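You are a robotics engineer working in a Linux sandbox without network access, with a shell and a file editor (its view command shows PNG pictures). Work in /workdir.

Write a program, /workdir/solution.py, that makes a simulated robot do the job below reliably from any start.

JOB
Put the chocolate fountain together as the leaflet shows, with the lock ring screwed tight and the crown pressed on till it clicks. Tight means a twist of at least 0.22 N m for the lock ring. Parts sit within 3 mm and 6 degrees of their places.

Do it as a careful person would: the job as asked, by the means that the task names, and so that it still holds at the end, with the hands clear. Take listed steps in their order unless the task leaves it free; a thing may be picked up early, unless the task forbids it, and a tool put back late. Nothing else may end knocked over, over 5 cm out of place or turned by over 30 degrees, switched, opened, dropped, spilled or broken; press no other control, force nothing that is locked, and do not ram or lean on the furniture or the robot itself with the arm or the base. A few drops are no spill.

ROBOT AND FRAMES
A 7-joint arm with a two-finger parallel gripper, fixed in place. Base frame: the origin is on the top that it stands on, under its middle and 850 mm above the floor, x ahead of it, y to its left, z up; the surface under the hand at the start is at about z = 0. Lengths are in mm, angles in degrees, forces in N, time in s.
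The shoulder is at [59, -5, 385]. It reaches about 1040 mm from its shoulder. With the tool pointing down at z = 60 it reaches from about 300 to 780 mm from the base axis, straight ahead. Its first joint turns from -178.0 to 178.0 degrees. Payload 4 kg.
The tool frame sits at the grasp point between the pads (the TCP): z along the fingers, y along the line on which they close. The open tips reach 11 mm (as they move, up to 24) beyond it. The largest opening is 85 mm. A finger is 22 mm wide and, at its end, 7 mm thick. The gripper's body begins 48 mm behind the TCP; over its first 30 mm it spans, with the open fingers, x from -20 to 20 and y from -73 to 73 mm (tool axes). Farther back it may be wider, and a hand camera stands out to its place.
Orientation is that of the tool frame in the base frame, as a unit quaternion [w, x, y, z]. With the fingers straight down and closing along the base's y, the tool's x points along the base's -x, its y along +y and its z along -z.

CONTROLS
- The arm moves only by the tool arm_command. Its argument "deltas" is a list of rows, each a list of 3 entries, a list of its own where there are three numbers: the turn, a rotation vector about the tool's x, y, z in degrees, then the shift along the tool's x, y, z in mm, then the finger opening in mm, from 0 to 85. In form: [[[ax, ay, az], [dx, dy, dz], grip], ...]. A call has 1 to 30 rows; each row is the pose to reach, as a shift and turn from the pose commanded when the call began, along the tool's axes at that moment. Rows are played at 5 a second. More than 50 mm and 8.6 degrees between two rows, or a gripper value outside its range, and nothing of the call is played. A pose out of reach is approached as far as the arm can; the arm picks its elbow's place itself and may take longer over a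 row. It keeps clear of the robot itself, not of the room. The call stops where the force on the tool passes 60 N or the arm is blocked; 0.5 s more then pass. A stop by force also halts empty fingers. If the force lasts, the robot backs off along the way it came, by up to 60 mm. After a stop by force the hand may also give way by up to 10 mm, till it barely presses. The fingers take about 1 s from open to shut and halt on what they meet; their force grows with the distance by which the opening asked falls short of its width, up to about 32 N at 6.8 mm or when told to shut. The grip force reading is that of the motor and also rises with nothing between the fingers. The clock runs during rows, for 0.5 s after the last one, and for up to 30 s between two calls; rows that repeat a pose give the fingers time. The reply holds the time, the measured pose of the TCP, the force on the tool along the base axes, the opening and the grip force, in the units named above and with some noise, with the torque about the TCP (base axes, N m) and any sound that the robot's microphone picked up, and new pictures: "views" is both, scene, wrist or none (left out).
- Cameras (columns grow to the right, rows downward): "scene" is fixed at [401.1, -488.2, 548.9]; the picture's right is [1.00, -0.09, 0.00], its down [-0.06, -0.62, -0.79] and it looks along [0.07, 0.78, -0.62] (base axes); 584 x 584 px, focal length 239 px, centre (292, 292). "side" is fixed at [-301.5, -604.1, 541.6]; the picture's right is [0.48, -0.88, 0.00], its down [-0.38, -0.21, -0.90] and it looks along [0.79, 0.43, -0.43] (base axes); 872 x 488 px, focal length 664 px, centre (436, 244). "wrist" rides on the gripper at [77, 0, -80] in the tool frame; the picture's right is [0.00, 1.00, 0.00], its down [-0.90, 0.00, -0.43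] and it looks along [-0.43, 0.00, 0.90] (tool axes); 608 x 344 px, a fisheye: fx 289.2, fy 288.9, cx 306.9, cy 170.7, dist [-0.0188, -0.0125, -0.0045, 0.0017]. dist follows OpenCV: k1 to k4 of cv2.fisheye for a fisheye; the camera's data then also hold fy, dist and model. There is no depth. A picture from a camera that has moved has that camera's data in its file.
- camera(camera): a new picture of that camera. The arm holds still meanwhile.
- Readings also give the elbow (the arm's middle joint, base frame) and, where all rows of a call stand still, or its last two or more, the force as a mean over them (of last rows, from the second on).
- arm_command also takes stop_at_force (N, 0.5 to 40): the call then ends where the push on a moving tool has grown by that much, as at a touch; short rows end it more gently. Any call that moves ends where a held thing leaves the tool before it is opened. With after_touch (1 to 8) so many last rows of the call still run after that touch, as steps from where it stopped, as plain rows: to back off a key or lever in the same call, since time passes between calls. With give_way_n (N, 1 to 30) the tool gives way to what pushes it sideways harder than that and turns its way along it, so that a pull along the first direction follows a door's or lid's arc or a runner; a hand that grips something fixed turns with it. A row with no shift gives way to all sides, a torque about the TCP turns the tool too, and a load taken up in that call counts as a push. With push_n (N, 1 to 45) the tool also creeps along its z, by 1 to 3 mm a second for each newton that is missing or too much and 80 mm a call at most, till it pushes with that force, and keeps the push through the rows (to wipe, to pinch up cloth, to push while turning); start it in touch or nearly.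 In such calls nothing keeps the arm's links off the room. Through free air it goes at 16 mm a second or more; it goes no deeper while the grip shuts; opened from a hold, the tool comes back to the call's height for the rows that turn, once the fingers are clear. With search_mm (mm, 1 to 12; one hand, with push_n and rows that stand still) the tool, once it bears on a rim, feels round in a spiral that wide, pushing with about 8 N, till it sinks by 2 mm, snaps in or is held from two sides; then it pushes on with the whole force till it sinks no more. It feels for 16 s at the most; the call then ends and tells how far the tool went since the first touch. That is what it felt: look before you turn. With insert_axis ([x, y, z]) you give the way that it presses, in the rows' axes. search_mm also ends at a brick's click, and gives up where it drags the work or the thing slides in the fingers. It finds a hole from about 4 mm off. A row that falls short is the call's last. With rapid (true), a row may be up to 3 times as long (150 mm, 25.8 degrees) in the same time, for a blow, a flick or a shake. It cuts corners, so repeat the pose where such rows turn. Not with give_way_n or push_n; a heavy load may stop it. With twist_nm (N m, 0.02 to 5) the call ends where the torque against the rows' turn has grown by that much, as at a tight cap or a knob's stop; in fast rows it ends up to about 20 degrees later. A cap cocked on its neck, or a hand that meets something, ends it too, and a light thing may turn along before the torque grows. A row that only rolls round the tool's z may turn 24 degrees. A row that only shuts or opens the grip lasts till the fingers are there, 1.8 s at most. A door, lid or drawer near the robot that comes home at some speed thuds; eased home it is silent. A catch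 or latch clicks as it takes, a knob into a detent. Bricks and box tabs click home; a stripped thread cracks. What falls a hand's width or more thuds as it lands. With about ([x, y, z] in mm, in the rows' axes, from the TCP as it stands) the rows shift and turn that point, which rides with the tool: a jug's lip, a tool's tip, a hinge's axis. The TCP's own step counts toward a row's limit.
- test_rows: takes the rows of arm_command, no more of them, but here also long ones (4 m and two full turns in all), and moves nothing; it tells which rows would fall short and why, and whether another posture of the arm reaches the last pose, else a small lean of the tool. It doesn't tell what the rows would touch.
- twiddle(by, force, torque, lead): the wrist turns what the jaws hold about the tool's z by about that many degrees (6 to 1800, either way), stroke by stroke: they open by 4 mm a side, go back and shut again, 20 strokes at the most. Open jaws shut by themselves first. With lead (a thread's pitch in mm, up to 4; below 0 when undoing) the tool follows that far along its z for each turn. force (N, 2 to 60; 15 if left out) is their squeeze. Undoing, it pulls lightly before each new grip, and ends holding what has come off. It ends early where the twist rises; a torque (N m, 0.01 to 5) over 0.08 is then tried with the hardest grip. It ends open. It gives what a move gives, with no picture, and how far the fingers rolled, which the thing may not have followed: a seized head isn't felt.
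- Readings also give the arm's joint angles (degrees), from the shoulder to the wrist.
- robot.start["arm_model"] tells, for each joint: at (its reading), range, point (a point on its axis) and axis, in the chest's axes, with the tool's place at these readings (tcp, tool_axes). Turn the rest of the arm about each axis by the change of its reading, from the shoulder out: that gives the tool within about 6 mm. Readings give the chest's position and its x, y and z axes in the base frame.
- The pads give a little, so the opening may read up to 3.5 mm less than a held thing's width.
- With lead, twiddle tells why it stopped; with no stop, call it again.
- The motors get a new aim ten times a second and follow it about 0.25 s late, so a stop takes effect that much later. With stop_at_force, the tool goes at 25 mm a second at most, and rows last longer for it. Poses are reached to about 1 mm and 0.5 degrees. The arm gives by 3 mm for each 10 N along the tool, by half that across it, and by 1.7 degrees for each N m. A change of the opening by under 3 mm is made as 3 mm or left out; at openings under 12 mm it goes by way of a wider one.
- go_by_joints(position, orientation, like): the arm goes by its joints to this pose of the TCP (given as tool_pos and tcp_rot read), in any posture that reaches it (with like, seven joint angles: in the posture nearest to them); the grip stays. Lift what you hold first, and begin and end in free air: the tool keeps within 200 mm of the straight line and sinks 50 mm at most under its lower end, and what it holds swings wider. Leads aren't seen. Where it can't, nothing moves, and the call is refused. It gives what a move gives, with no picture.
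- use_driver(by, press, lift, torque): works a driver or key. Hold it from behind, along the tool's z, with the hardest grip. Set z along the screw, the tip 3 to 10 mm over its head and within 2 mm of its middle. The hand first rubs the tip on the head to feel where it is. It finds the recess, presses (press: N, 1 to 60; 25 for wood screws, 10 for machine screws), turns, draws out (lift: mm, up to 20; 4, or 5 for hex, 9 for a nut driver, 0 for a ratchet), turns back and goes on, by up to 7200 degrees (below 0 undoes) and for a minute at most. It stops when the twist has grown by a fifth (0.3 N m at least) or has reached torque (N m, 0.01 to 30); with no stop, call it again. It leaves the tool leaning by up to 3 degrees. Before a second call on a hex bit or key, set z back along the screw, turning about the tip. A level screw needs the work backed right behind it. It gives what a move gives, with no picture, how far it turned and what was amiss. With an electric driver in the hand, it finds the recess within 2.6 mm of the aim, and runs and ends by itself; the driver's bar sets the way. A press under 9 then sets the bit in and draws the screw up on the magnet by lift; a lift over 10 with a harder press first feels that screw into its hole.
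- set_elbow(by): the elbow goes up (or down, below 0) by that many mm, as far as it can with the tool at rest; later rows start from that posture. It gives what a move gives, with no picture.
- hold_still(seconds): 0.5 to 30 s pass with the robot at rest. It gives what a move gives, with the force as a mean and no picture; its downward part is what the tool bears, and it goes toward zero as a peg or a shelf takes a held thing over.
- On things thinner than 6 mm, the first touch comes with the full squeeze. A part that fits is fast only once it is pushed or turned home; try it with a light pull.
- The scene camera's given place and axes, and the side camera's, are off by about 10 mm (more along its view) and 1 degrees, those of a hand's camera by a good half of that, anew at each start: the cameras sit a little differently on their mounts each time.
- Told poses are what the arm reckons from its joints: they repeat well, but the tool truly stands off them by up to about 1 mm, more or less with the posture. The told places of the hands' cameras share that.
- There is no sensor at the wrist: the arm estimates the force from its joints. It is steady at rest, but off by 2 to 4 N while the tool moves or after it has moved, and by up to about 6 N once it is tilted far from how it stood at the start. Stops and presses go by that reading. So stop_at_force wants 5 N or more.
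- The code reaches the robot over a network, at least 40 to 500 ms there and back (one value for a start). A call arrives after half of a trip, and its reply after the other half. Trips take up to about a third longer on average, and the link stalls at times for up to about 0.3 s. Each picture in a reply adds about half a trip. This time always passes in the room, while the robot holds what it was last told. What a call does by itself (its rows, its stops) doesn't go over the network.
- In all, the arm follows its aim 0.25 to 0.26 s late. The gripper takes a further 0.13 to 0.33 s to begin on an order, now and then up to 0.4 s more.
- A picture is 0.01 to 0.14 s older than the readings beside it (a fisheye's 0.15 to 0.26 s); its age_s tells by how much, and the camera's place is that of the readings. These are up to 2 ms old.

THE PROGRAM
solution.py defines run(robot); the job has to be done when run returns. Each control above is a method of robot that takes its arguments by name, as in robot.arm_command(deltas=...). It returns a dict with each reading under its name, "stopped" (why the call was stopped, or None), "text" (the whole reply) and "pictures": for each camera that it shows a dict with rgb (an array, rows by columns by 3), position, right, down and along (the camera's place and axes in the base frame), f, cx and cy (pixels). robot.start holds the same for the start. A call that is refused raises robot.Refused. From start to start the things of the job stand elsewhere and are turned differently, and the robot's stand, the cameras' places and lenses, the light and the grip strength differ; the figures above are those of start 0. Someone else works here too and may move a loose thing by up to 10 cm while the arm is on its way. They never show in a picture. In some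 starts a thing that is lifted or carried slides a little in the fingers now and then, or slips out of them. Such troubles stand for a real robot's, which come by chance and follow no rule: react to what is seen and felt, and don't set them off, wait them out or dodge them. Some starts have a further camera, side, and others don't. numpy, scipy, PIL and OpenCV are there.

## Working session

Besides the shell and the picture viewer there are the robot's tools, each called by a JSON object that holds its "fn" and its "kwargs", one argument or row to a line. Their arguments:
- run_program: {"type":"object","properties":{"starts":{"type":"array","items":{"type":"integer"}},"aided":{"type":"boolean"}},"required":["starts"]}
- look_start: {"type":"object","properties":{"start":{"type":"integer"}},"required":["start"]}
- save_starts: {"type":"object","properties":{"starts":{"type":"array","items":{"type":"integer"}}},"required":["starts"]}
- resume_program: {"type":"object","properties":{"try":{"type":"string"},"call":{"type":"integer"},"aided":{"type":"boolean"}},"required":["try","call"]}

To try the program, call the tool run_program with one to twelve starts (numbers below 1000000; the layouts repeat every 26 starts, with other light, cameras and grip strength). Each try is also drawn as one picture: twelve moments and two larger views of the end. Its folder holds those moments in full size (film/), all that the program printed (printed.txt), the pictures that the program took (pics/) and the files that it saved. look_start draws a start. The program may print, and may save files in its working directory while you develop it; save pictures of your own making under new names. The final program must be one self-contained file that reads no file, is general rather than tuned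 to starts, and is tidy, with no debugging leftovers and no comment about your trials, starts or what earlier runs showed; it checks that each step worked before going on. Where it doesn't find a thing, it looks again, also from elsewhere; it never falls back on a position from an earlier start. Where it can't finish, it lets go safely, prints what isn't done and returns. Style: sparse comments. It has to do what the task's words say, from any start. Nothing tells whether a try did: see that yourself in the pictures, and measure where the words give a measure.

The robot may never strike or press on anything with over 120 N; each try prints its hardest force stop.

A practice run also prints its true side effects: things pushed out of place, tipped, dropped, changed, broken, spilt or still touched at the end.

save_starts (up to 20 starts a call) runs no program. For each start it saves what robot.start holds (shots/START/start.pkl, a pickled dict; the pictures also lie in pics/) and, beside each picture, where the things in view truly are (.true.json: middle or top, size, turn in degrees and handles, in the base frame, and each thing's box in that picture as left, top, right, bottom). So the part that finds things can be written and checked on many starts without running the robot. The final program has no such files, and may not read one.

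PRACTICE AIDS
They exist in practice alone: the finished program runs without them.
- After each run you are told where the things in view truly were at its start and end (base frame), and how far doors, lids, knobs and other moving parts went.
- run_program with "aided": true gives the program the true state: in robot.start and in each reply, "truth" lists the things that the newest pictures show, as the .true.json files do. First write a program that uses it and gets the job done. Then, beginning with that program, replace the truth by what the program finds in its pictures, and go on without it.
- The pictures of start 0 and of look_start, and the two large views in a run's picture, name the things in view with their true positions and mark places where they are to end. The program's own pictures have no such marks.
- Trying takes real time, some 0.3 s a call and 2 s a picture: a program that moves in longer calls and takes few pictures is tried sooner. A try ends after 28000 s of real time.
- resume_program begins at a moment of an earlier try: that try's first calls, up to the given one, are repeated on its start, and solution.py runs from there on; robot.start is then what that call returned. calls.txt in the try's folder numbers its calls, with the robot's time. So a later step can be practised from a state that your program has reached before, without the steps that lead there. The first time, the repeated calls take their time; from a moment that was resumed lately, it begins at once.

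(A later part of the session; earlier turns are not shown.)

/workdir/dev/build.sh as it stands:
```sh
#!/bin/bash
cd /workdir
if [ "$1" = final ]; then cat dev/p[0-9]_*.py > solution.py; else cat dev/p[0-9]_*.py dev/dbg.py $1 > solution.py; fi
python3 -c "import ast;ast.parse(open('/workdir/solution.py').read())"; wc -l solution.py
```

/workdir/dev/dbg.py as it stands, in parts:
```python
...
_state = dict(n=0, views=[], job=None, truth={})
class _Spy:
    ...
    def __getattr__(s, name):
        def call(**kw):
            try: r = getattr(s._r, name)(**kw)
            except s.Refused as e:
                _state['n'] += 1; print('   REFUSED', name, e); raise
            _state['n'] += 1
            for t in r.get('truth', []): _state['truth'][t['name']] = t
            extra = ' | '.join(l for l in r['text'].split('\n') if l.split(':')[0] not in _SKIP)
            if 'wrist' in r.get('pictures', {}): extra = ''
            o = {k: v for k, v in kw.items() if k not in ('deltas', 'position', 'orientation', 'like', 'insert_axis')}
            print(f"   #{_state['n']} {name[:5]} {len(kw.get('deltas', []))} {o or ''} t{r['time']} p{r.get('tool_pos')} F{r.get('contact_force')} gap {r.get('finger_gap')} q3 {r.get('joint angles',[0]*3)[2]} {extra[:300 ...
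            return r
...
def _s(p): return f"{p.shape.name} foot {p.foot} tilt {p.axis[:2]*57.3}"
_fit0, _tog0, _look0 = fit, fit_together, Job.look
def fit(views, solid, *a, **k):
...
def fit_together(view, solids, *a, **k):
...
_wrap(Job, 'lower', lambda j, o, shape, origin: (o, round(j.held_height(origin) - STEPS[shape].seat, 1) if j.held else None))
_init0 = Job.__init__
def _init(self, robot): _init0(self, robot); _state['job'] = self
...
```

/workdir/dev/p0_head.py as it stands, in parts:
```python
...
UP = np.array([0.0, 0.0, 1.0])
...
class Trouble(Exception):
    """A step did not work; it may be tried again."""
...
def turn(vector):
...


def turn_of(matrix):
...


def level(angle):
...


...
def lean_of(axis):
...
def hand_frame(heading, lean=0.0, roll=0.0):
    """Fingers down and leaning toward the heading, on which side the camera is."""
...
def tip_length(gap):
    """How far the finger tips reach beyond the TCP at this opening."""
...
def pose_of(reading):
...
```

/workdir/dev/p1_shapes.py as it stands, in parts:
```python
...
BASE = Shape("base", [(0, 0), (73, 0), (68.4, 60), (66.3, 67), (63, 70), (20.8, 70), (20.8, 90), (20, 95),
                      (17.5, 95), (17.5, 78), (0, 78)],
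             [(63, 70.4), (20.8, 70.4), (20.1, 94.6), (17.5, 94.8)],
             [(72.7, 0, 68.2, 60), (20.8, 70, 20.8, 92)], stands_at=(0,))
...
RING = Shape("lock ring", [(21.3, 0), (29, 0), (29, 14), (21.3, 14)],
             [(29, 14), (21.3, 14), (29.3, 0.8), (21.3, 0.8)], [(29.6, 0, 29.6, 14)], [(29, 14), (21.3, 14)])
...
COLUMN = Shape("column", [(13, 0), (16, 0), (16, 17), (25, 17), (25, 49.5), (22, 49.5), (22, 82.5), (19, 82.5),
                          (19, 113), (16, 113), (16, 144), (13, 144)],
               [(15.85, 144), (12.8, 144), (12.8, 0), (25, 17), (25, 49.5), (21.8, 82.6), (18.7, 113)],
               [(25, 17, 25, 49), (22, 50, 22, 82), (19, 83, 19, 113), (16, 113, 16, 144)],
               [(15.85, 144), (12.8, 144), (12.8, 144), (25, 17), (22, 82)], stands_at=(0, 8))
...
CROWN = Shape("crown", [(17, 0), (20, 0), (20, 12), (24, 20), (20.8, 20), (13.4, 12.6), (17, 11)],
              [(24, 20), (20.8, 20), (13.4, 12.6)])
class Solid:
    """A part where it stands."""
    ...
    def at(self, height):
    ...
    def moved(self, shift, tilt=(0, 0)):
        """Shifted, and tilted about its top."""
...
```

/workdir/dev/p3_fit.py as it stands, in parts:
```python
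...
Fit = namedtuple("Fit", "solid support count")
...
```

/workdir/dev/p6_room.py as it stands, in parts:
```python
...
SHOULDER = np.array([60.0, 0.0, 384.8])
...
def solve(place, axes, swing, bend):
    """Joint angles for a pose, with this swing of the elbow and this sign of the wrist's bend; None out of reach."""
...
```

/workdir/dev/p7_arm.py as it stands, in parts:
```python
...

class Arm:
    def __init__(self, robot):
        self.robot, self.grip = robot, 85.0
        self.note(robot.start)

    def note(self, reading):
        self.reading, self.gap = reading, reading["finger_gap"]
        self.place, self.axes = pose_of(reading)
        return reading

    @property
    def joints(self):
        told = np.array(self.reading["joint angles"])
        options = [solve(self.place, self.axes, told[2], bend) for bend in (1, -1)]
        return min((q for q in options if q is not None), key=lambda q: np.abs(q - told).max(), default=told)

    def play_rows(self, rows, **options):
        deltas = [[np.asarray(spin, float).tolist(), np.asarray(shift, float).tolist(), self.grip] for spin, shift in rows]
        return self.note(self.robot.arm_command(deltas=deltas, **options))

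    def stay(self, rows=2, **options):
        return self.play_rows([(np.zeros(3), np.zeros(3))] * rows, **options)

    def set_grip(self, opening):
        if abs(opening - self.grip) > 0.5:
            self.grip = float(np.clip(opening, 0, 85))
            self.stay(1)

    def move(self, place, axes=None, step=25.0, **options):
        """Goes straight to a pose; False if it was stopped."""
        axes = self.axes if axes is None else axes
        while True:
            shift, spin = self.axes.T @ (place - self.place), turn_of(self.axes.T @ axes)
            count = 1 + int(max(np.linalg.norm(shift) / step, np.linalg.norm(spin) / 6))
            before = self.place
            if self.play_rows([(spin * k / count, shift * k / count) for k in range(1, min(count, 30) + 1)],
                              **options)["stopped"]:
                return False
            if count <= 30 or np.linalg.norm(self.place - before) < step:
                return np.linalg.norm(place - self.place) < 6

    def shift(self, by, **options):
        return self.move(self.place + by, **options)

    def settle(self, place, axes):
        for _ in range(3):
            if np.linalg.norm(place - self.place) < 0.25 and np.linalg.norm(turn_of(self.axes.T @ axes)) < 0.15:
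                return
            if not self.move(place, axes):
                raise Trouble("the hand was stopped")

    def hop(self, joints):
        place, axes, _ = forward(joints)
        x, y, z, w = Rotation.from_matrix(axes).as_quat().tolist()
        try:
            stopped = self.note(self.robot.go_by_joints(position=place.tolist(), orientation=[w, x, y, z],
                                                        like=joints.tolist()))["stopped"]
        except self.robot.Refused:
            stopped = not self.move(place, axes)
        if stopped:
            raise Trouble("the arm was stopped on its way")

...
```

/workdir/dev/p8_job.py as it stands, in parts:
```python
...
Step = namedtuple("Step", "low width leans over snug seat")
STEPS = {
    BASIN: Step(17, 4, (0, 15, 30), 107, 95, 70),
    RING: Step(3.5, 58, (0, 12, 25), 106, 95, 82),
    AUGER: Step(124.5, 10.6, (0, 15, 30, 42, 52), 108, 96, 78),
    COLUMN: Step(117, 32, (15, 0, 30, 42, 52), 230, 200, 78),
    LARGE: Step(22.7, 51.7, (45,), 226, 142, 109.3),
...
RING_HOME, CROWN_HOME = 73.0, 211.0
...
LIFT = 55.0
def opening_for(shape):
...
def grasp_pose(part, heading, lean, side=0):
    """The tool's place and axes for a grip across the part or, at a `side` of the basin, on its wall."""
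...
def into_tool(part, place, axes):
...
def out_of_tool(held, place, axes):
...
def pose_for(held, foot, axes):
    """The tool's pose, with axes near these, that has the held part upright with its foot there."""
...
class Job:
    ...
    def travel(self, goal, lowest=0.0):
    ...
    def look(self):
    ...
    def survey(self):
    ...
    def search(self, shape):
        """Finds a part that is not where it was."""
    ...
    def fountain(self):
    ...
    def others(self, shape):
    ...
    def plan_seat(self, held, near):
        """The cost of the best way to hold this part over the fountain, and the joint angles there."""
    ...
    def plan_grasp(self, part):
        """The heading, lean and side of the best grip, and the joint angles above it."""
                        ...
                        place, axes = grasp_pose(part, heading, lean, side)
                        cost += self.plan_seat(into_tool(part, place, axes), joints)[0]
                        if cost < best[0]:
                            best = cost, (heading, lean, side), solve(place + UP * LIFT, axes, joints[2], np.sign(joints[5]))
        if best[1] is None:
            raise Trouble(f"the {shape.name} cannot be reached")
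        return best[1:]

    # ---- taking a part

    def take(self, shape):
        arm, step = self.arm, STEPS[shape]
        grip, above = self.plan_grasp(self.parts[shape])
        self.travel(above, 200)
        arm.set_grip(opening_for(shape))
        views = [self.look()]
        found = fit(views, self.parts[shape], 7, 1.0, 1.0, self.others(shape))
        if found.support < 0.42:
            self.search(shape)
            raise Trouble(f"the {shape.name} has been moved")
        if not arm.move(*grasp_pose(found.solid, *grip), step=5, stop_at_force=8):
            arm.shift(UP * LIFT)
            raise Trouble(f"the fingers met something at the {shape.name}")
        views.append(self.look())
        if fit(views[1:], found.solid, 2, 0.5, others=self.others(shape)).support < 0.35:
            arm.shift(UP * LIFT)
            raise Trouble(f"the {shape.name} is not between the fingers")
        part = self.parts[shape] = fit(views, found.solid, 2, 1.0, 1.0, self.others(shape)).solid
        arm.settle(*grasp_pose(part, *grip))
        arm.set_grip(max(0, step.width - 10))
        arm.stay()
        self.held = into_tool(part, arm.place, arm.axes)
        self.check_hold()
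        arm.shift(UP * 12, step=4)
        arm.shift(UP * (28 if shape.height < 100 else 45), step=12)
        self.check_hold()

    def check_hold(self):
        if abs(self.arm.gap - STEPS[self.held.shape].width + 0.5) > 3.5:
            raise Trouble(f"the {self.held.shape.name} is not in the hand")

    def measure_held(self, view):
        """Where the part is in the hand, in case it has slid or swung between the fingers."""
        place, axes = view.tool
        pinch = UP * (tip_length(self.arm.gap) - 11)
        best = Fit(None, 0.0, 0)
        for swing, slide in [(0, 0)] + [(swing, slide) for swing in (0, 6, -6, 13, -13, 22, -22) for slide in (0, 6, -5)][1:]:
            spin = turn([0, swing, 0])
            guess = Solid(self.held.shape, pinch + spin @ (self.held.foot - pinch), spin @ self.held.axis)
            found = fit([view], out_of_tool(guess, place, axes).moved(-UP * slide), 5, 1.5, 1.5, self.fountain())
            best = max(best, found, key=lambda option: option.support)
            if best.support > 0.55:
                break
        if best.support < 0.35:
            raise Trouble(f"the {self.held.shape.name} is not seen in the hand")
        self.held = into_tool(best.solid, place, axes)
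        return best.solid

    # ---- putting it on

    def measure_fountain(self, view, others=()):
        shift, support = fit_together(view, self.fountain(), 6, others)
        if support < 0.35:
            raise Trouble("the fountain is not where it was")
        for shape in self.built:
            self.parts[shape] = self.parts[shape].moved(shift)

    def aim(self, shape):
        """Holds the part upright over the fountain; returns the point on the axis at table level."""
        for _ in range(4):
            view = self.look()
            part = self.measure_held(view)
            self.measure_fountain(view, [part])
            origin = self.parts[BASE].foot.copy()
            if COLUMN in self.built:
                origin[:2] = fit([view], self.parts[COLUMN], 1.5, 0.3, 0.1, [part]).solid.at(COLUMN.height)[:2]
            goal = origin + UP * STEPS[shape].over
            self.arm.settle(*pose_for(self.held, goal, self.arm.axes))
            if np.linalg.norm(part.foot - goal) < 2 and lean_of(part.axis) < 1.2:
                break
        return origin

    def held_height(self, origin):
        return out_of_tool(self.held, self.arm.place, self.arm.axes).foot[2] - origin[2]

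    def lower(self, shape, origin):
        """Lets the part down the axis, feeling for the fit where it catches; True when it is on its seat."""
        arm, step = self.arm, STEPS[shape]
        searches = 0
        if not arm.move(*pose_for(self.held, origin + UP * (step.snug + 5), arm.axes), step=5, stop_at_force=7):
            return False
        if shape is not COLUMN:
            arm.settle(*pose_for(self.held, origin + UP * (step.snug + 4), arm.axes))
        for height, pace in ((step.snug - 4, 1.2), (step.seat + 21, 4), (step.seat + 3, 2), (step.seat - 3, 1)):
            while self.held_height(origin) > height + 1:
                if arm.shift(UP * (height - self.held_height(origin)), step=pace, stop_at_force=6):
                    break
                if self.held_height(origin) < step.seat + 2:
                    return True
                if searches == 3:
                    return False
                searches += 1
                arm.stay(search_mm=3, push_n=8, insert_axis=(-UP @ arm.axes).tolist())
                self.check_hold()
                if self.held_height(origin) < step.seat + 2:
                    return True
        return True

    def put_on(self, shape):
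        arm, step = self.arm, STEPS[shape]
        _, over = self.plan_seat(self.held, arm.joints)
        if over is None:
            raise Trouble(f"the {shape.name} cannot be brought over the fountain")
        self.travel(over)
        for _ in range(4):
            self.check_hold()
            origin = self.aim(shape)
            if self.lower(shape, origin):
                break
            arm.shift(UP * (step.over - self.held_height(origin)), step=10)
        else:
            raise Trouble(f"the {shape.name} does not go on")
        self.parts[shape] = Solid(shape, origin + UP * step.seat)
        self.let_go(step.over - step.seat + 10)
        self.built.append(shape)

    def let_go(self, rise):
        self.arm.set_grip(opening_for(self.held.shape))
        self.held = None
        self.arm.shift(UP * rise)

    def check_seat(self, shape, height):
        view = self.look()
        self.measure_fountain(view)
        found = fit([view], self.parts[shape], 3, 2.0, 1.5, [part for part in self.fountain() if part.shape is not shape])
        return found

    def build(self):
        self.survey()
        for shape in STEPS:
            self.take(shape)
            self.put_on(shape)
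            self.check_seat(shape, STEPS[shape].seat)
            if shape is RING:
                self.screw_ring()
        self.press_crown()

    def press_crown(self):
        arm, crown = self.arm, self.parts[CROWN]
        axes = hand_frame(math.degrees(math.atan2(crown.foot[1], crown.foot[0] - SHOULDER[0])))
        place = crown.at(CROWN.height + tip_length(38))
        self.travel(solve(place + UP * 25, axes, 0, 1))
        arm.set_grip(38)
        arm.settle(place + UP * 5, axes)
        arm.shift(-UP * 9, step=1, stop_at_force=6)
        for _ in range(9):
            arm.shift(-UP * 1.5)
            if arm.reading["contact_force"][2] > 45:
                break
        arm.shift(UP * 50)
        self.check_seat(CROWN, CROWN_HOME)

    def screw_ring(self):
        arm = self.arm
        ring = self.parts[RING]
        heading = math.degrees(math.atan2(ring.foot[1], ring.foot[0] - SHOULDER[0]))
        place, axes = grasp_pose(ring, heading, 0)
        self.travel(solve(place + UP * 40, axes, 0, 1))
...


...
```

```bash
cd /workdir/dev; python3 - <<'E'
s=open('p7_arm.py').read()
a=s.index("class Arm:"); b=s.index("    def hop(")
s=s[:a]+'''class Arm:
    """`place` and `axes` are the tool's pose as read; `aim` is the commanded pose, from which rows count."""

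    def __init__(self, robot):
        self.robot, self.grip = robot, 85.0
        self.note(robot.start)

    def note(self, reading, aim=None, trust=0.35):
        self.reading, self.gap = reading, reading["finger_gap"]
        self.place, self.axes = pose_of(reading)
        place, axes = aim or (self.place, self.axes)
        shift, spin = self.place - place, turn_of(axes.T @ self.axes)
        if reading.get("stopped") or np.linalg.norm(shift) > 1.5 or np.linalg.norm(spin) > 0.7:
            trust = 1.0
        self.aim = place + shift * trust, axes @ turn(spin * trust)
        return reading

    @property
    def joints(self):
        told = np.array(self.reading["joint angles"])
        options = [solve(self.place, self.axes, told[2], bend) for bend in (1, -1)]
        return min((q for q in options if q is not None), key=lambda q: np.abs(q - told).max(), default=told)

    def stay(self, rows=2, **options):
        return self.note(self.robot.arm_command(deltas=[[[0, 0, 0], [0, 0, 0], self.grip]] * rows, **options), self.aim, 0)

    def set_grip(self, opening):
        if abs(opening - self.grip) > 0.5:
            self.grip = float(np.clip(opening, 0, 85))
            self.stay(1)

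    def move(self, place, axes=None, step=25.0, spin_step=6.0, **options):
        """Goes straight to a pose; False if it was stopped."""
        axes = self.aim[1] if axes is None else axes
        while True:
            start, facing = self.aim
            shift, spin = facing.T @ (place - start), turn_of(facing.T @ axes)
            count = 1 + int(max(np.linalg.norm(shift) / step, np.linalg.norm(spin) / spin_step))
            shares = np.arange(1, min(count, 30) + 1) / count
            rows = [[(spin * share).tolist(), (shift * share).tolist(), self.grip] for share in shares]
            end = start + facing @ shift * shares[-1], facing @ turn(spin * shares[-1])
            if self.note(self.robot.arm_command(deltas=rows, **options), end)["stopped"]:
                return False
            if count <= 30 or np.linalg.norm(self.place - end[0]) > 6:
                return np.linalg.norm(place - self.place) < 6

    def shift(self, by, **options):
        return self.move(self.aim[0] + by, **options)

'''+s[b:]
s=s.replace('''            stopped = self.note(self.robot.go_by_joints(position=place.tolist(), orientation=[w, x, y, z],
                                                        like=joints.tolist()))["stopped"]
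''','''            reading = self.robot.go_by_joints(position=place.tolist(), orientation=[w, x, y, z], like=joints.tolist())
            stopped = self.note(reading, (place, axes))["stopped"]
''')
open('p7_arm.py','w').write(s)

s=open('p8_job.py').read()
s=s.replace("AUGER: Step(124.5, 10.6, (0, 15, 30, 42, 52)","AUGER: Step(124.5, 10.6, (0, 15, 27, 58)")
s=s.replace("COLUMN: Step(117, 32, (15, 0, 30, 42, 52)","COLUMN: Step(117, 32, (15, 0, 58, 27)")
a=s.index("    # ---- taking a part")
s=s[:a]+'''    # ---- taking a part

    def take(self, shape):
        arm, step = self.arm, STEPS[shape]
        grip, above = self.plan_grasp(self.parts[shape])
        self.travel(above, 200)
        arm.set_grip(opening_for(shape))
        views = [self.look()]
        found = fit(views, self.parts[shape], 7, 1.0, 1.0, self.others(shape))
        if found.support < 0.42:
            raise Trouble(f"the {shape.name} is not where it was")
        if not arm.move(*grasp_pose(found.solid, *grip), step=5, stop_at_force=8):
            raise Trouble(f"the fingers met something at the {shape.name}")
        views.append(self.look())
        if fit(views[1:], found.solid, 2, 0.5, others=self.others(shape)).support < 0.35:
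            raise Trouble(f"the {shape.name} is not between the fingers")
        part = self.parts[shape] = fit(views, found.solid, 2, 1.0, 1.0, self.others(shape)).solid
        place, axes = grasp_pose(part, *grip)
        if np.linalg.norm(place - arm.aim[0]) > 0.8:
            arm.move(place, axes)
        arm.set_grip(max(0, step.width - 10))
        arm.stay()
        self.held = into_tool(part, arm.place, arm.axes)
        self.check_hold()
        arm.shift(UP * 12, step=4)
        arm.shift(UP * (step.over - part.foot[2] if self.on_fountain(part) else 28 if shape.height < 100 else 45), step=12)
        self.check_hold()

    def on_fountain(self, part):
        return np.linalg.norm((part.at(part.shape.height / 2) - self.parts[BASE].foot)[:2]) < BASE.radius

    def holding(self):
        return self.held is not None and abs(self.arm.gap - STEPS[self.held.shape].width + 0.5) < 3.5

    def check_hold(self):
        if not self.holding():
            raise Trouble(f"the {self.held.shape.name} is not in the hand")

    def measure_held(self, view):
        """Where the part is in the hand, in case it has slid or swung between the fingers."""
        place, axes = view.tool
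        pinch = UP * (tip_length(self.arm.gap) - 11)
        best, rating = Fit(None, 0.0, 0), 0.0
        for swing in (0, 3, -3, 6, -6, 10, -10, 15, -15, 22, -22):
            spin = turn([0, swing, 0])
            guess = out_of_tool(Solid(self.held.shape, pinch + spin @ (self.held.foot - pinch), spin @ self.held.axis),
                                place, axes)
            for slide in (0, 4, 8, 12, 16, -4, -8):
                found = fit([view], guess.moved(-UP * slide), 4, 1.5, 1.5, self.fountain())
                worth = found.support - 0.002 * abs(slide) - 0.005 * abs(swing)
                if worth > rating:
                    best, rating = found, worth
            if rating > 0.62:
                break
        if best.support < 0.35:
            raise Trouble(f"the {self.held.shape.name} is not seen in the hand")
        self.held = into_tool(best.solid, place, axes)
        return best.solid

    # ---- putting it on

    def measure_fountain(self, view, others=()):
        shift, support = fit_together(view, self.fountain(), 6, others)
        if support < 0.35:
            raise Trouble("the fountain is not where it was")
        for shape in self.built:
            self.parts[shape] = self.parts[shape].moved(shift)

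    def aim(self, shape):
        """Holds the part upright over the fountain; returns the point on the axis at table level."""
        for _ in range(4):
            self.check_hold()
            view = self.look()
            part = self.measure_held(view)
            self.measure_fountain(view, [part])
            origin = self.parts[BASE].foot.copy()
            if COLUMN in self.built:
                origin[:2] = fit([view], self.parts[COLUMN], 1.5, 0.3, 0.1, [part]).solid.at(COLUMN.height)[:2]
            goal = origin + UP * STEPS[shape].over
            self.arm.move(*pose_for(self.held, goal, self.arm.aim[1]), step=10)
            if np.linalg.norm(part.foot - goal) < 3 and lean_of(part.axis) < 1.5:
                break
        return origin

    def held_height(self, origin):
        return out_of_tool(self.held, self.arm.place, self.arm.axes).foot[2] - origin[2]

    def sink(self, shape, origin, steer):
        """Goes down till the part bears on something, slowly where it may catch."""
        arm, step = self.arm, STEPS[shape]
        for height, pace in ((step.snug + 9, 5), (step.snug + 3, 2), (step.snug - 4, 1.2),
                             (step.seat + 14, 4), (step.seat + 3, 2), (step.seat - 9, 1)):
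            drop = self.held_height(origin) - height
            if drop > 1:
                pose = (pose_for(self.held, origin + UP * height, arm.aim[1]) if steer and height > step.snug
                        else (arm.aim[0] - UP * drop,))
                if not arm.move(*pose, step=pace, stop_at_force=6):
                    break
        self.check_hold()

    def lower(self, shape, origin):
        """Lets the part down the axis, feeling for the fit where it catches; True when it is on its seat."""
        arm, step = self.arm, STEPS[shape]
        for searches in range(3):
            self.sink(shape, origin, searches == 0)
            if self.held_height(origin) > step.seat + 2.5:
                self.measure_held(self.look())
            if self.held_height(origin) < step.seat + 2.5:
                return True
            if searches < 2:
                arm.stay(search_mm=3, push_n=8, insert_axis=(-UP @ arm.axes).tolist())
        return False

    def put_on(self, shape):
        arm, step = self.arm, STEPS[shape]
        if not self.on_fountain(self.parts[shape]):
            _, over = self.plan_seat(self.held, arm.joints)
            if over is None:
                raise Trouble(f"the {shape.name} cannot be brought over the fountain")
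            self.travel(over)
        for _ in range(3):
            origin = self.aim(shape)
            if self.lower(shape, origin):
                break
            arm.shift(UP * (step.over + 3 - self.held_height(origin)), step=10)
        else:
            raise Trouble(f"the {shape.name} does not go on")
        self.parts[shape] = Solid(shape, origin + UP * step.seat)
        self.let_go(step.over - step.seat + 10)

    def let_go(self, rise):
        self.arm.set_grip(opening_for(self.held.shape))
        self.held = None
        self.arm.shift(UP * rise)

    def check_seat(self, shape, height):
        view = self.look()
        self.built.append(shape)
        self.measure_fountain(view)
        self.built.remove(shape)
        found = fit([view], self.parts[shape], 3, 2.0, 1.5, [part for part in self.fountain() if part.shape is not shape])
        return found

    def recover(self, shape):
        arm = self.arm
        if self.holding():
            raise Trouble("stuck")
        self.held = None
        arm.set_grip(opening_for(shape))
        arm.shift(UP * LIFT)
        self.search(shape)

    def mount(self, shape):
        for _ in range(5):
            try:
                self.take(shape)
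                self.put_on(shape)
                self.check_seat(shape, STEPS[shape].seat)
                self.built.append(shape)
                return
            except Trouble as trouble:
                print(trouble)
                self.recover(shape)
        raise Trouble(f"the {shape.name} is not on")

    def build(self):
        self.survey()
        for shape in STEPS:
            self.mount(shape)
            if shape is RING:
                self.screw_ring()
        self.press_crown()

    def press_crown(self):
        arm, crown = self.arm, self.parts[CROWN]
        axes = hand_frame(math.degrees(math.atan2(crown.foot[1], crown.foot[0] - SHOULDER[0])))
        place = crown.at(CROWN.height + tip_length(38))
        self.travel(solve(place + UP * 25, axes, 0, 1))
        arm.set_grip(38)
        arm.move(place + UP * 5, axes)
        arm.shift(-UP * 9, step=1, stop_at_force=6)
        for _ in range(12):
            arm.shift(-UP * 1.5)
            if arm.reading["contact_force"][2] > 45:
                break
        arm.shift(UP * 60)
        self.check_seat(CROWN, CROWN_HOME)

    def screw_ring(self):
        arm = self.arm
        ring = self.parts[RING]
        heading = math.degrees(math.atan2(ring.foot[1], ring.foot[0] - SHOULDER[0]))
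        place, axes = grasp_pose(ring, heading, 0)
        self.travel(solve(place + UP * 40, axes, 0, 1))
        arm.set_grip(72)
        arm.move(place + UP * 1.5, axes, step=10)
        for _ in range(3):
            reply = arm.note(self.robot.twiddle(by=1300, force=15, torque=0.3, lead=3))
            if "rose" in reply["text"]:
                break
        arm.grip = arm.gap
        arm.set_grip(0)
        arm.stay(3, push_n=15)
        arm.move(arm.aim[0], arm.aim[1] @ turn(UP * 28), spin_step=1, push_n=15, twist_nm=0.5)
        arm.stay(3)
        arm.set_grip(72)
        arm.shift(UP * 45)
        self.parts[RING] = Solid(RING, ring.foot * [1, 1, 0] + UP * (self.parts[BASE].foot[2] + RING_HOME))
        self.check_seat(RING, RING_HOME)


def run(robot):
    Job(robot).build()
'''
open('p8_job.py','w').write(s)

s=open('dbg.py').read()
s=s.replace('''            print(f"   #{_state['n']} {name[:5]}''','''            j = _state['job']; hs = ''
            if j is not None and 'tool_pos' in r and r.get('truth'):
                P, A = pose_of(r)
                if j.held:
                    for t in r['truth']:
                        if j.held.shape.name.split()[0] in t['name']: hs = f"H{(np.array(t['centre']) - P) @ A} tilt {t['tilt']}"
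                if name == 'twiddle' or 'push_n' in kw or _state.get('loud'):
                    hs += f" T{r['torque']} roll {math.degrees(math.atan2(A[1,0],A[0,0])):.2f} " + str([(t['name'][-4:], t['yaw'], t['foot_top_z'][0]) for t in r['truth'] if t['name'][-4:] in ('ring', 'base', 'rown')])
            extra = hs + ' ' + extra
            print(f"   #{_state['n']} {name[:5]}''')
s=s.replace("{extra[:300]}","{extra[:420]}")
s=s.replace('''_init0 = Job.__init__''','''_mh0 = Job.measure_held
def _mh(self, view):
    _state['quiet'] = True; before = out_of_tool(self.held, *view.tool)
    try: p = _mh0(self, view)
    finally: _state['quiet'] = False; _state['views'][view.index]['held'] = (before.shape.name, before.foot, before.axis); _state['views'][view.index]['stack'] = [(s.shape.name, s.foot, s.axis) for s in self.fountain()]
    f = _fit0([view], p, 1, 0.1, 0.1, self.fountain())
    print(f"     held v{view.index} {_s(p)} moved {p.foot - before.foot} sup {f.support:.2f} n {f.count}")
    _state['views'][view.index]['fits'].append((p.shape.name, p.foot, p.axis, f.support))
    return p
Job.measure_held = _mh
def _loud(name):
    f = getattr(Job, name)
    def g(self, *a):
        _state['loud'] = True
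        try: return f(self, *a)
        finally: _state['loud'] = False
    setattr(Job, name, g)
_loud('screw_ring'); _loud('press_crown')
_init0 = Job.__init__''')
open('dbg.py','w').write(s)
E
grep -n "twidd" /workdir/runs/020_start0/printed.txt | cut -c1-420; grep -n "plan_grasp =" /workdir/runs/020_start0/printed.txt | cut -c1-80; sed -n '/> put_on lock/,/> take auger/p' /workdir/runs/020_start0/printed.txt | cut -c1-200 | tail -32; ./build.sh
```

```text
163:   #127 twidd 0 {'by': 400, 'force': 15, 'torque': 0.3, 'lead': 3} t233.1 p[436.3, -211.6, 103.8] F[-0.6, 0.1, 1.1] gap 70.8 q3 12.8 fingers rolled: 400.0 | strokes: 4
164:   #128 twidd 0 {'by': 400, 'force': 15, 'torque': 0.3, 'lead': 3} t267.6 p[436.3, -211.7, 100.9] F[0.3, 0.6, 0.3] gap 70.8 q3 24.2 fingers rolled: 400.0 | strokes: 4
165:   #129 twidd 0 {'by': 400, 'force': 15, 'torque': 0.3, 'lead': 3} t297.8 p[436.7, -211.4, 99.2] F[-1.1, -0.9, 0.9] gap 70.3 q3 37.9 fingers rolled: 272.0 | strokes: 4 | stopped: the twist at the wrist rose to the torque asked for
57:   plan_grasp = ((30, 0, -1), array([-51. ,  42.6,   0. , 116. ,  -2.7,  29.8
112:   plan_grasp = ((15, 0, 0), array([ -8.8,  49.3,   0. , 100.4,   0. ,  30.3
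172:   plan_grasp = ((135, 15, 0), array([ -57.4,   23.5,   20. ,  123.7,   -0. 
220:   plan_grasp = ((150, 42, 0), array([ -23. ,   42.1,   40. ,  123. ,   -4.4
     together v21 base [ 436.  -211.8    0.3] moved [0.2 0.2 0.3] sup 0.75
   #109 arm_c 1  t180.4 p[436.3, -211.3, 129.1] F[-0.4, 0.9, 0.2] gap 57.6 q3 0.8 
   #110 arm_c 1  t181.2 p[436.0, -212.4, 128.0] F[0.2, 0.5, 0.0] gap 57.6 q3 0.6 
   #111 arm_c 1  t182.0 p[435.9, -211.7, 128.7] F[-0.5, 0.3, -0.4] gap 57.6 q3 0.9 
> lower lock ring
   #112 arm_c 2 {'stop_at_force': 7} t183.0 p[436.1, -212.2, 122.0] F[0.1, 0.2, 2.2] gap 57.6 q3 0.6 
   #113 arm_c 1  t183.8 p[435.8, -211.4, 121.4] F[0.0, -0.9, 0.6] gap 57.6 q3 0.9 
   #114 arm_c 1  t184.6 p[435.9, -211.5, 121.5] F[0.1, -0.7, 1.1] gap 57.6 q3 0.8 
   #115 arm_c 1  t185.4 p[436.1, -212.5, 122.5] F[0.7, 1.1, -0.4] gap 57.6 q3 0.6 
   #116 arm_c 8 {'stop_at_force': 6} t187.6 p[435.6, -211.4, 113.4] F[-1.1, 0.6, 1.7] gap 57.6 q3 0.6 
   #117 arm_c 3 {'stop_at_force': 6} t188.8 p[435.9, -211.4, 107.3] F[-3.6, 1.3, 2.0] gap 57.6 q3 0.6 
   #118 arm_c 6 {'stop_at_force': 6} t190.8 p[435.5, -211.3, 104.4] F[-0.8, -0.2, 1.7] gap 57.6 q3 0.6 stopped in row 6: the force on the tool changed by as much as was asked; the commanded pose now l
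   lower = (True, np.float64(-0.1))
   #119 arm_c 1  t192.2 p[436.4, -211.5, 104.5] F[-1.1, 0.0, 0.8] gap 84.7 q3 0.6 
   #120 arm_c 2  t193.2 p[435.6, -211.4, 138.6] F[0.5, 0.6, -0.8] gap 84.7 q3 0.7 
   #121 arm_c 1 {'views': 'wrist'} t194.0 p[435.8, -211.6, 138.2] F[0.5, 0.5, -0.5] gap 84.7 q3 0.7 
     together v22 base [ 436.1 -211.8    0.6] moved [0.1 0.  0.2] sup 0.74
     fit v[22] lock ring foot [ 436.  -211.7   82.7] tilt [ 0.2 -0. ] moved [-0.1  0.1  0.1] sup 0.72 n 282
> screw_ring 
   #122 go_by 0  t195.2 p[435.7, -212.2, 145.2] F[-0.8, 0.3, -2.4] gap 84.7 q3 -0.2 
   #123 arm_c 1  t196.4 p[435.7, -212.0, 145.2] F[-0.7, 0.2, -2.6] gap 72.7 q3 -0.2 
   #124 arm_c 2  t197.4 p[436.1, -211.6, 106.5] F[0.0, 0.6, 2.0] gap 72.7 q3 -0.1 
   #125 arm_c 1  t198.2 p[436.2, -211.5, 106.7] F[0.2, 0.3, 1.2] gap 72.7 q3 0.2 
   #126 arm_c 1  t199.0 p[436.3, -211.4, 106.7] F[-0.9, 0.2, 0.7] gap 72.7 q3 0.4 
   #127 twidd 0 {'by': 400, 'force': 15, 'torque': 0.3, 'lead': 3} t233.1 p[436.3, -211.6, 103.8] F[-0.6, 0.1, 1.1] gap 70.8 q3 12.8 fingers rolled: 400.0 | strokes: 4
   #128 twidd 0 {'by': 400, 'force': 15, 'torque': 0.3, 'lead': 3} t267.6 p[436.3, -211.7, 100.9] F[0.3, 0.6, 0.3] gap 70.8 q3 24.2 fingers rolled: 400.0 | strokes: 4
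   #129 twidd 0 {'by': 400, 'force': 15, 'torque': 0.3, 'lead': 3} t297.8 p[436.7, -211.4, 99.2] F[-1.1, -0.9, 0.9] gap 70.3 q3 37.9 fingers rolled: 272.0 | strokes: 4 | stopped: the twist at the wris
   #130 arm_c 2  t298.8 p[436.7, -211.8, 144.7] F[-0.2, -0.4, -0.9] gap 70.3 q3 42.5 
   #131 arm_c 1 {'views': 'wrist'} t299.6 p[436.5, -211.9, 143.8] F[0.0, -0.8, -0.7] gap 70.3 q3 42.5 
     together v23 base [ 435.7 -211.3   -0.2] moved [-0.4  0.5 -0.7] sup 0.64
     fit v[23] lock ring foot [ 435.6 -211.1   72.8] tilt [ 0. -0.] moved [-0.1  0.2 -0.1] sup 0.71 n 225
> take auger
1271 solution.py
```

{"fn": "run_program", "kwargs": {
  "starts": [0,2,7,13],
  "aided": true
}}

```text
start 0: the program ran to its end; ended at 615 s after 323 calls; force stops 0; side effects: none; picture: runs/022_start0/film.png
truly, at the start (base frame, mm): fountain base middle [436.0, -216.0, 48.0], turned -3.0 degrees; fountain basin middle [244.0, -194.0, 18.0], turned 3.0 degrees; fountain auger middle [100.0, -263.0, 78.0], turned 0.0 degrees; fountain column middle [100.0, -173.0, 80.0], turned 0.0 degrees; large fountain tier middle [623.0, -203.0, 18.0], turned 5.0 degrees; medium fountain tier middle [796.0, -299.0, 16.0], turned 49.0 degrees; small fountain tier middle [712.0, 51.0, 14.0], turned 169.0 degrees; lock ring middle [533.0, -74.0, 8.0], turned -160.0 degrees; fountain crown middle [767.0, -184.0, 12.0], turned -83.0 degrees; fountain leaflet middle [392.0, 107.0, 133.0], turned 0.0 degrees
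truly, at the end (base frame, mm): fountain base middle [436.0, -216.0, 48.0], turned -8.0 degrees; fountain basin middle [436.0, -212.0, 88.0], turned -24.0 degrees; fountain auger middle [436.0, -212.0, 148.0], turned 120.0 degrees; fountain column middle [437.0, -211.0, 150.0], turned 81.0 degrees; large fountain tier middle [438.0, -211.0, 126.0], turned -39.0 degrees; medium fountain tier middle [437.0, -211.0, 160.0], turned -10.0 degrees; small fountain tier middle [437.0, -211.0, 191.0], turned 167.0 degrees; lock ring middle [436.0, -212.0, 80.0], turned 151.0 degrees; fountain crown middle [437.0, -211.0, 222.0], turned -104.0 degrees; fountain leaflet middle [392.0, 107.0, 133.0], turned 0.0 degrees

start 2: the program ran to its end; ended at 607 s after 319 calls; force stops 0; side effects: none; picture: runs/022_start2/film.png
truly, at the start (base frame, mm): fountain base middle [618.0, 23.0, 48.0], turned -177.0 degrees; fountain basin middle [805.0, 69.0, 18.0], turned -178.0 degrees; fountain auger middle [950.0, 113.0, 78.0], turned 180.0 degrees; fountain column middle [759.0, -97.0, 72.0], turned 1.0 degrees; large fountain tier middle [438.0, 83.0, 18.0], turned 180.0 degrees; medium fountain tier middle [277.0, 118.0, 17.0], turned 27.0 degrees; small fountain tier middle [327.0, -148.0, 14.0], turned -73.0 degrees; lock ring middle [454.0, -28.0, 9.0], turned -94.0 degrees; fountain crown middle [376.0, -24.0, 12.0], turned 88.0 degrees
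truly, at the end (base frame, mm): fountain base middle [618.0, 23.0, 48.0], turned -178.0 degrees; fountain basin middle [618.0, 20.0, 88.0], turned 163.0 degrees; fountain auger middle [618.0, 19.0, 148.0], turned 120.0 degrees; fountain column middle [618.0, 19.0, 150.0], turned 20.0 degrees; large fountain tier middle [618.0, 19.0, 126.0], turned 140.0 degrees; medium fountain tier middle [619.0, 19.0, 160.0], turned 27.0 degrees; small fountain tier middle [619.0, 19.0, 191.0], turned -13.0 degrees; lock ring middle [618.0, 19.0, 80.0], turned 178.0 degrees; fountain crown middle [618.0, 19.0, 222.0], turned 168.0 degrees; fountain leaflet middle [695.0, -251.0, 133.0], turned 177.0 degrees

start 7: the program ran to its end; ended at 691 s after 316 calls; force stops 0; side effects: none; picture: runs/022_start7/film.png
truly, at the start (base frame, mm): fountain base middle [437.0, -222.0, 48.0], turned 5.0 degrees; fountain basin middle [240.0, -206.0, 18.0], turned -1.0 degrees; fountain auger middle [100.0, -263.0, 78.0], turned 0.0 degrees; fountain column middle [305.0, -40.0, 72.0], turned -1.0 degrees; large fountain tier middle [627.0, -218.0, 18.0], turned 18.0 degrees; medium fountain tier middle [781.0, -173.0, 17.0], turned 80.0 degrees; small fountain tier middle [778.0, -19.0, 14.0], turned 85.0 degrees; lock ring middle [399.0, -57.0, 7.0], turned -86.0 degrees; fountain crown middle [688.0, 6.0, 10.0], turned 10.0 degrees
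truly, at the end (base frame, mm): fountain base middle [437.0, -222.0, 48.0], turned 3.0 degrees; fountain basin middle [437.0, -218.0, 88.0], turned -19.0 degrees; fountain auger middle [437.0, -218.0, 148.0], turned 100.0 degrees; fountain column middle [437.0, -218.0, 150.0], turned 40.0 degrees; large fountain tier middle [437.0, -218.0, 126.0], turned -20.0 degrees; medium fountain tier middle [437.0, -218.0, 160.0], turned 89.0 degrees; small fountain tier middle [437.0, -218.0, 191.0], turned 105.0 degrees; lock ring middle [437.0, -218.0, 80.0], turned -94.0 degrees; fountain crown middle [437.0, -218.0, 222.0], turned -11.0 degrees; fountain leaflet middle [419.0, 110.0, 133.0], turned -2.0 degrees

start 13: the program ran to its end; ended at 702 s after 348 calls; force stops 0; side effects: none; picture: runs/022_start13/film.png
truly, at the start (base frame, mm): fountain base middle [596.0, 204.0, 48.0], turned -178.0 degrees; fountain basin middle [789.0, 71.0, 18.0], turned -177.0 degrees; fountain auger middle [950.0, 213.0, 78.0], turned 180.0 degrees; fountain column middle [950.0, 123.0, 80.0], turned 180.0 degrees; large fountain tier middle [442.0, 193.0, 18.0], turned 180.0 degrees; medium fountain tier middle [262.0, 239.0, 16.0], turned 139.0 degrees; small fountain tier middle [309.0, 84.0, 16.0], turned -107.0 degrees; lock ring middle [509.0, 62.0, 9.0], turned 11.0 degrees; fountain crown middle [366.0, -8.0, 10.0], turned -171.0 degrees; fountain leaflet middle [550.0, -160.0, 133.0], turned -180.0 degrees
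truly, at the end (base frame, mm): fountain base middle [596.0, 204.0, 48.0], turned 180.0 degrees; fountain basin middle [597.0, 200.0, 88.0], turned -137.0 degrees; fountain auger middle [596.0, 200.0, 148.0], turned 143.0 degrees; fountain column middle [597.0, 200.0, 150.0], turned -120.0 degrees; large fountain tier middle [597.0, 200.0, 126.0], turned -160.0 degrees; medium fountain tier middle [597.0, 200.0, 160.0], turned 59.0 degrees; small fountain tier middle [597.0, 199.0, 191.0], turned -48.0 degrees; lock ring middle [596.0, 200.0, 80.0], turned -1.0 degrees; fountain crown middle [597.0, 200.0, 222.0], turned 110.0 degrees; fountain leaflet middle [550.0, -160.0, 133.0], turned -180.0 degrees
```

```bash
cd /workdir/runs; for d in 022_start*; do echo == $d; grep -E "^> |TROUBLE|lower =|plan_grasp =|Error|cpu|held v|click" $d/printed.txt | grep -v "plan_grasp $\|> lower\|> put_on" | sed 's/array(.*//' | cut -c1-150; done
```

```text
== 022_start0
> survey 
> take basin
   plan_grasp = ((30, 0, -1), 
     held v16 basin foot [ 438.8 -211.9  106.6] tilt [0.4 0.3] moved [ 3.7 -0.2  0. ] sup 0.72 n 225
     held v17 basin foot [ 436.  -212.   106.1] tilt [-0.2  0.2] moved [ 0.   0.1 -0.5] sup 0.73 n 226
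   lower = (True, np.float64(0.3))
> take lock ring
   plan_grasp = ((15, 0, 0), 
     held v21 lock ring foot [ 434.8 -212.1  105.6] tilt [ 0.5 -0.3] moved [-0.7 -0.3 -0.1] sup 0.65 n 290
   lower = (True, np.float64(-0.1))
> screw_ring 
> take auger
   plan_grasp = ((135, 15, 0), 
     held v26 auger foot [ 435.2 -210.3  103.7] tilt [0.4 0.1] moved [-0.5  1.2 -4. ] sup 0.80 n 64
     held v27 auger foot [ 436.  -212.3  105.1] tilt [0.3 0.6] moved [ 0.4  0.8 -3.6] sup 0.85 n 63
     held v28 auger foot [ 435.  -212.1  108.1] tilt [0.2 0.2] moved [ 0.2 -0.3  0.2] sup 0.86 n 62
   lower = (True, np.float64(-7.7))
> take column
   plan_grasp = ((180, 58, 0), 
     held v32 column foot [ 436.8 -209.8  226. ] tilt [-0.6 -0.6] moved [ 0.9  2.  -4.3] sup 0.65 n 275
     held v33 column foot [ 435.2 -211.1  230. ] tilt [ 0.  -0.2] moved [-0.2  0.3  0.1] sup 0.64 n 278
   lower = (True, np.float64(-1.6))
> take large tier
   plan_grasp = ((255, 45, 0), 
     held v37 large tier foot [ 435.1 -211.7  226.8] tilt [ 0.  -0.2] moved [-0.6  0.2  0.4] sup 0.72 n 363
   lower = (True, np.float64(1.1))
> take medium tier
   plan_grasp = ((285, 45, 0), 
     held v41 medium tier foot [ 434.4 -212.6  226.7] tilt [0.3 0.2] moved [-1.  -0.2  0.2] sup 0.68 n 341
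   lower = (True, np.float64(0.4))
> take small tier
   plan_grasp = ((90, 45, 0), 
     held v45 small tier foot [ 435.  -209.5  225.4] tilt [-0.2 -2.3] moved [-0.9  1.6 -0.7] sup 0.65 n 277
     held v46 small tier foot [ 436.  -210.5  226. ] tilt [ 0.1 -0.2] moved [-0.2 -0.5  0.3] sup 0.63 n 274
   lower = (True, np.float64(-0.2))
> take crown
   plan_grasp = ((345, 12, 0), 
     held v50 crown foot [ 435.3 -210.9  232. ] tilt [-0.6 -0.2] moved [0.1 0.4 0. ] sup 0.62 n 234
   lower = (True, np.float64(-0.1))
> press_crown 
cpu 33 views 53
== 022_start13
> survey 
> take basin
   plan_grasp = ((315, 0, -1), 
     held v16 basin foot [592.9 199.  107.6] tilt [ 0.1 -0.3] moved [-2.8 -0.9 -0.1] sup 0.87 n 224
     held v17 basin foot [596.5 199.5 106.7] tilt [0.1 0.1] moved [0.2 0.2 0. ] sup 0.88 n 221
   lower = (True, np.float64(-0.2))
> take lock ring
   plan_grasp = ((105, 25, 0), 
     held v21 lock ring foot [596.4 200.3 106. ] tilt [0.3 0.2] moved [ 0.2  0.4 -0.3] sup 0.71 n 296
   lower = (True, np.float64(0.9))
> screw_ring 
> take auger
   plan_grasp = ((345, 58, 0), 
     held v26 auger foot [596.4 201.4 116.6] tilt [-0.2  0.5] moved [-0.3  1.7  7.7] sup 0.79 n 29
     held v27 auger foot [595.9 199.5 108.9] tilt [ 0. -0.] moved [-0.1 -0.1 -0.1] sup 0.85 n 31
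     held v28 auger foot [595.7 200.8  89. ] tilt [0.  0.4] moved [-0.4  0.3  4. ] sup 0.82 n 31
     held v29 auger foot [595.4 199.6  92. ] tilt [-0.1  1.3] moved [ 0.5 -1.9  4.1] sup 0.70 n 29
     held v30 auger foot [595.6 198.4  84.4] tilt [-0.9  1.3] moved [ 1.3 -2.4 -7.9] sup 0.75 n 29
   lower = (False, np.float64(5.1))
     held v31 auger foot [593.2 199.  103.7] tilt [-0.8  1.1] moved [ 0.7  1.1 -8.2] sup 0.74 n 31
     held v32 auger foot [596.6 200.2 105.7] tilt [ 0.3 -0.5] moved [ 0.4 -0.5 -4. ] sup 0.76 n 35
     held v33 auger foot [596.  200.1 109.4] tilt [ 0.1 -0.3] moved [-0.1  0.5 -0.1] sup 0.84 n 32
   lower = (True, np.float64(-7.6))
> take column
   plan_grasp = ((45, 58, 0), 
     held v37 column foot [595.7 199.1 231.9] tilt [0.  0.2] moved [ 0.3 -0.1  0.1] sup 0.64 n 266
   lower = (True, np.float64(-0.5))
> take large tier
   plan_grasp = ((330, 45, 0), 
     held v41 large tier foot [596.  198.9 227.5] tilt [ 0.8 -0. ] moved [-0.6 -0.6  0.2] sup 0.55 n 361
   lower = (True, np.float64(-0.7))
> take medium tier
   plan_grasp = ((135, 45, 0), 
     held v45 medium tier foot [596.1 199.6 227.1] tilt [-0.   0.2] moved [-0.  -0.2 -0.1] sup 0.71 n 343
   lower = (True, np.float64(-0.5))
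> take small tier
   plan_grasp = ((285, 45, 0), 
     held v49 small tier foot [596.4 199.6 228.4] tilt [-1.2  0.7] moved [0.4 0.4 1.7] sup 0.61 n 276
   lower = (True, np.float64(0.3))
> take crown
   plan_grasp = ((120, 12, 0), 
     held v53 crown foot [596.3 199.6 232.4] tilt [-0.4  0.1] moved [ 0.   0.3 -0.2] sup 0.70 n 240
   lower = (True, np.float64(0.0))
> press_crown 
cpu 34 views 56
== 022_start2
> survey 
> take basin
   plan_grasp = ((45, 0, 1), 
     held v16 basin foot [619.3  21.1 107.4] tilt [ 0.1 -0. ] moved [1.7 1.6 0.3] sup 0.69 n 222
   lower = (True, np.float64(0.5))
> take lock ring
   plan_grasp = ((150, 0, 0), 
     held v20 lock ring foot [617.8  19.7 106.5] tilt [-0.4 -0.2] moved [ 0.  -0.2  0. ] sup 0.73 n 279
   lower = (True, np.float64(-0.1))
> screw_ring 
> take auger
   plan_grasp = ((330, 58, 0), 
     held v25 auger foot [618.4  20.6 115.8] tilt [0.  0.2] moved [0.7 1.4 7.9] sup 0.85 n 25
     held v26 auger foot [618.3  19.6 107.8] tilt [ 0.2 -0.3] moved [-0.1  0.4 -0. ] sup 0.86 n 25
     held v27 auger foot [617.2  16.4  77. ] tilt [0.4 0.4] moved [-1.5 -2.8 -8. ] sup 0.82 n 22
   lower = (True, np.float64(-0.9))
> take column
   plan_grasp = ((345, 15, 0), 
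     held v31 column foot [617.6  19.2 229.5] tilt [ 0.1 -0.1] moved [-0.5  0.1 -0.3] sup 0.69 n 268
   lower = (True, np.float64(-1.7))
> take large tier
   plan_grasp = ((75, 45, 0), 
     held v35 large tier foot [617.5  19.7 226.9] tilt [-0.1  0.2] moved [-0.4 -0.1  0.3] sup 0.61 n 333
   lower = (True, np.float64(0.6))
> take medium tier
   plan_grasp = ((270, 45, 0), 
     held v39 medium tier foot [617.6  20.1 226.9] tilt [0.2 0.2] moved [-0.2  0.2  0.2] sup 0.66 n 312
   lower = (True, np.float64(-0.8))
> take small tier
   plan_grasp = ((210, 45, 0), 
     held v43 small tier foot [619.1  18.1 227.9] tilt [-0.   1.8] moved [ 0.1 -0.8  1. ] sup 0.56 n 256
     held v44 small tier foot [618.6  19.  226.9] tilt [-0.3  0. ] moved [0.3 0.1 0.2] sup 0.56 n 257
   lower = (True, np.float64(-0.0))
> take crown
   plan_grasp = ((210, 12, 0), 
     held v48 crown foot [618.5  19.3 232.7] tilt [-0.2  0.2] moved [ 0.1  0.  -0.1] sup 0.72 n 224
   lower = (True, np.float64(0.4))
> press_crown 
cpu 34 views 51
== 022_start7
> survey 
> take basin
   plan_grasp = ((15, 0, -1), 
     held v16 basin foot [ 430.3 -220.4  109.1] tilt [-0.7  0. ] moved [-6.  -2.4  1.2] sup 0.63 n 214
     held v17 basin foot [ 436.1 -217.5  105.8] tilt [ 0.5 -0.1] moved [-0.2  1.2 -1.1] sup 0.74 n 216
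   lower = (True, np.float64(1.1))
> take lock ring
   plan_grasp = ((225, 25, 0), 
     held v21 lock ring foot [ 436.9 -219.4  106.6] tilt [-0.9 -0.5] moved [ 0.2 -0.6 -0.5] sup 0.71 n 300
   lower = (True, np.float64(-0.1))
> screw_ring 
> take auger
   plan_grasp = ((135, 15, 0), 
     held v26 auger foot [ 436.9 -218.4  104.6] tilt [0.4 0.5] moved [ 0.1 -0.4 -3.8] sup 0.81 n 65
     held v27 auger foot [ 436.7 -219.   108.7] tilt [0.2 0.2] moved [ 0.4 -0.2 -0. ] sup 0.81 n 61
   lower = (True, np.float64(-5.5))
> take column
   plan_grasp = ((195, 15, 0), 
     held v31 column foot [ 438.4 -218.3  230.7] tilt [-1.   0.3] moved [ 0.8  0.4 -0.5] sup 0.58 n 294
   lower = (True, np.float64(-2.5))
> take large tier
   plan_grasp = ((255, 45, 0), 
     held v35 large tier foot [ 436.8 -218.   227.3] tilt [-0.1 -0.3] moved [-0.3  0.7  0.2] sup 0.69 n 375
   lower = (True, np.float64(0.0))
> take medium tier
   plan_grasp = ((45, 45, 0), 
     held v39 medium tier foot [ 437.8 -218.4  227.6] tilt [ 0.7 -0.4] moved [0.5 0.3 0.6] sup 0.74 n 352
   lower = (True, np.float64(-0.5))
> take small tier
   plan_grasp = ((60, 45, 0), 
     held v43 small tier foot [ 437.5 -216.7  226. ] tilt [-0.4 -2.5] moved [ 0.3  1.1 -0.9] sup 0.65 n 295
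     held v44 small tier foot [ 437.4 -218.6  227.6] tilt [-0.1  0.1] moved [ 0.4 -0.1  0.6] sup 0.62 n 295
   lower = (True, np.float64(-1.0))
> take crown
   plan_grasp = ((345, 0, 0), 
     held v48 crown foot [ 436.9 -218.7  232.9] tilt [-0.1  0.2] moved [-0.2 -0.4  0.3] sup 0.71 n 240
   lower = (True, np.float64(-0.3))
> press_crown 
cpu 30 views 51
```

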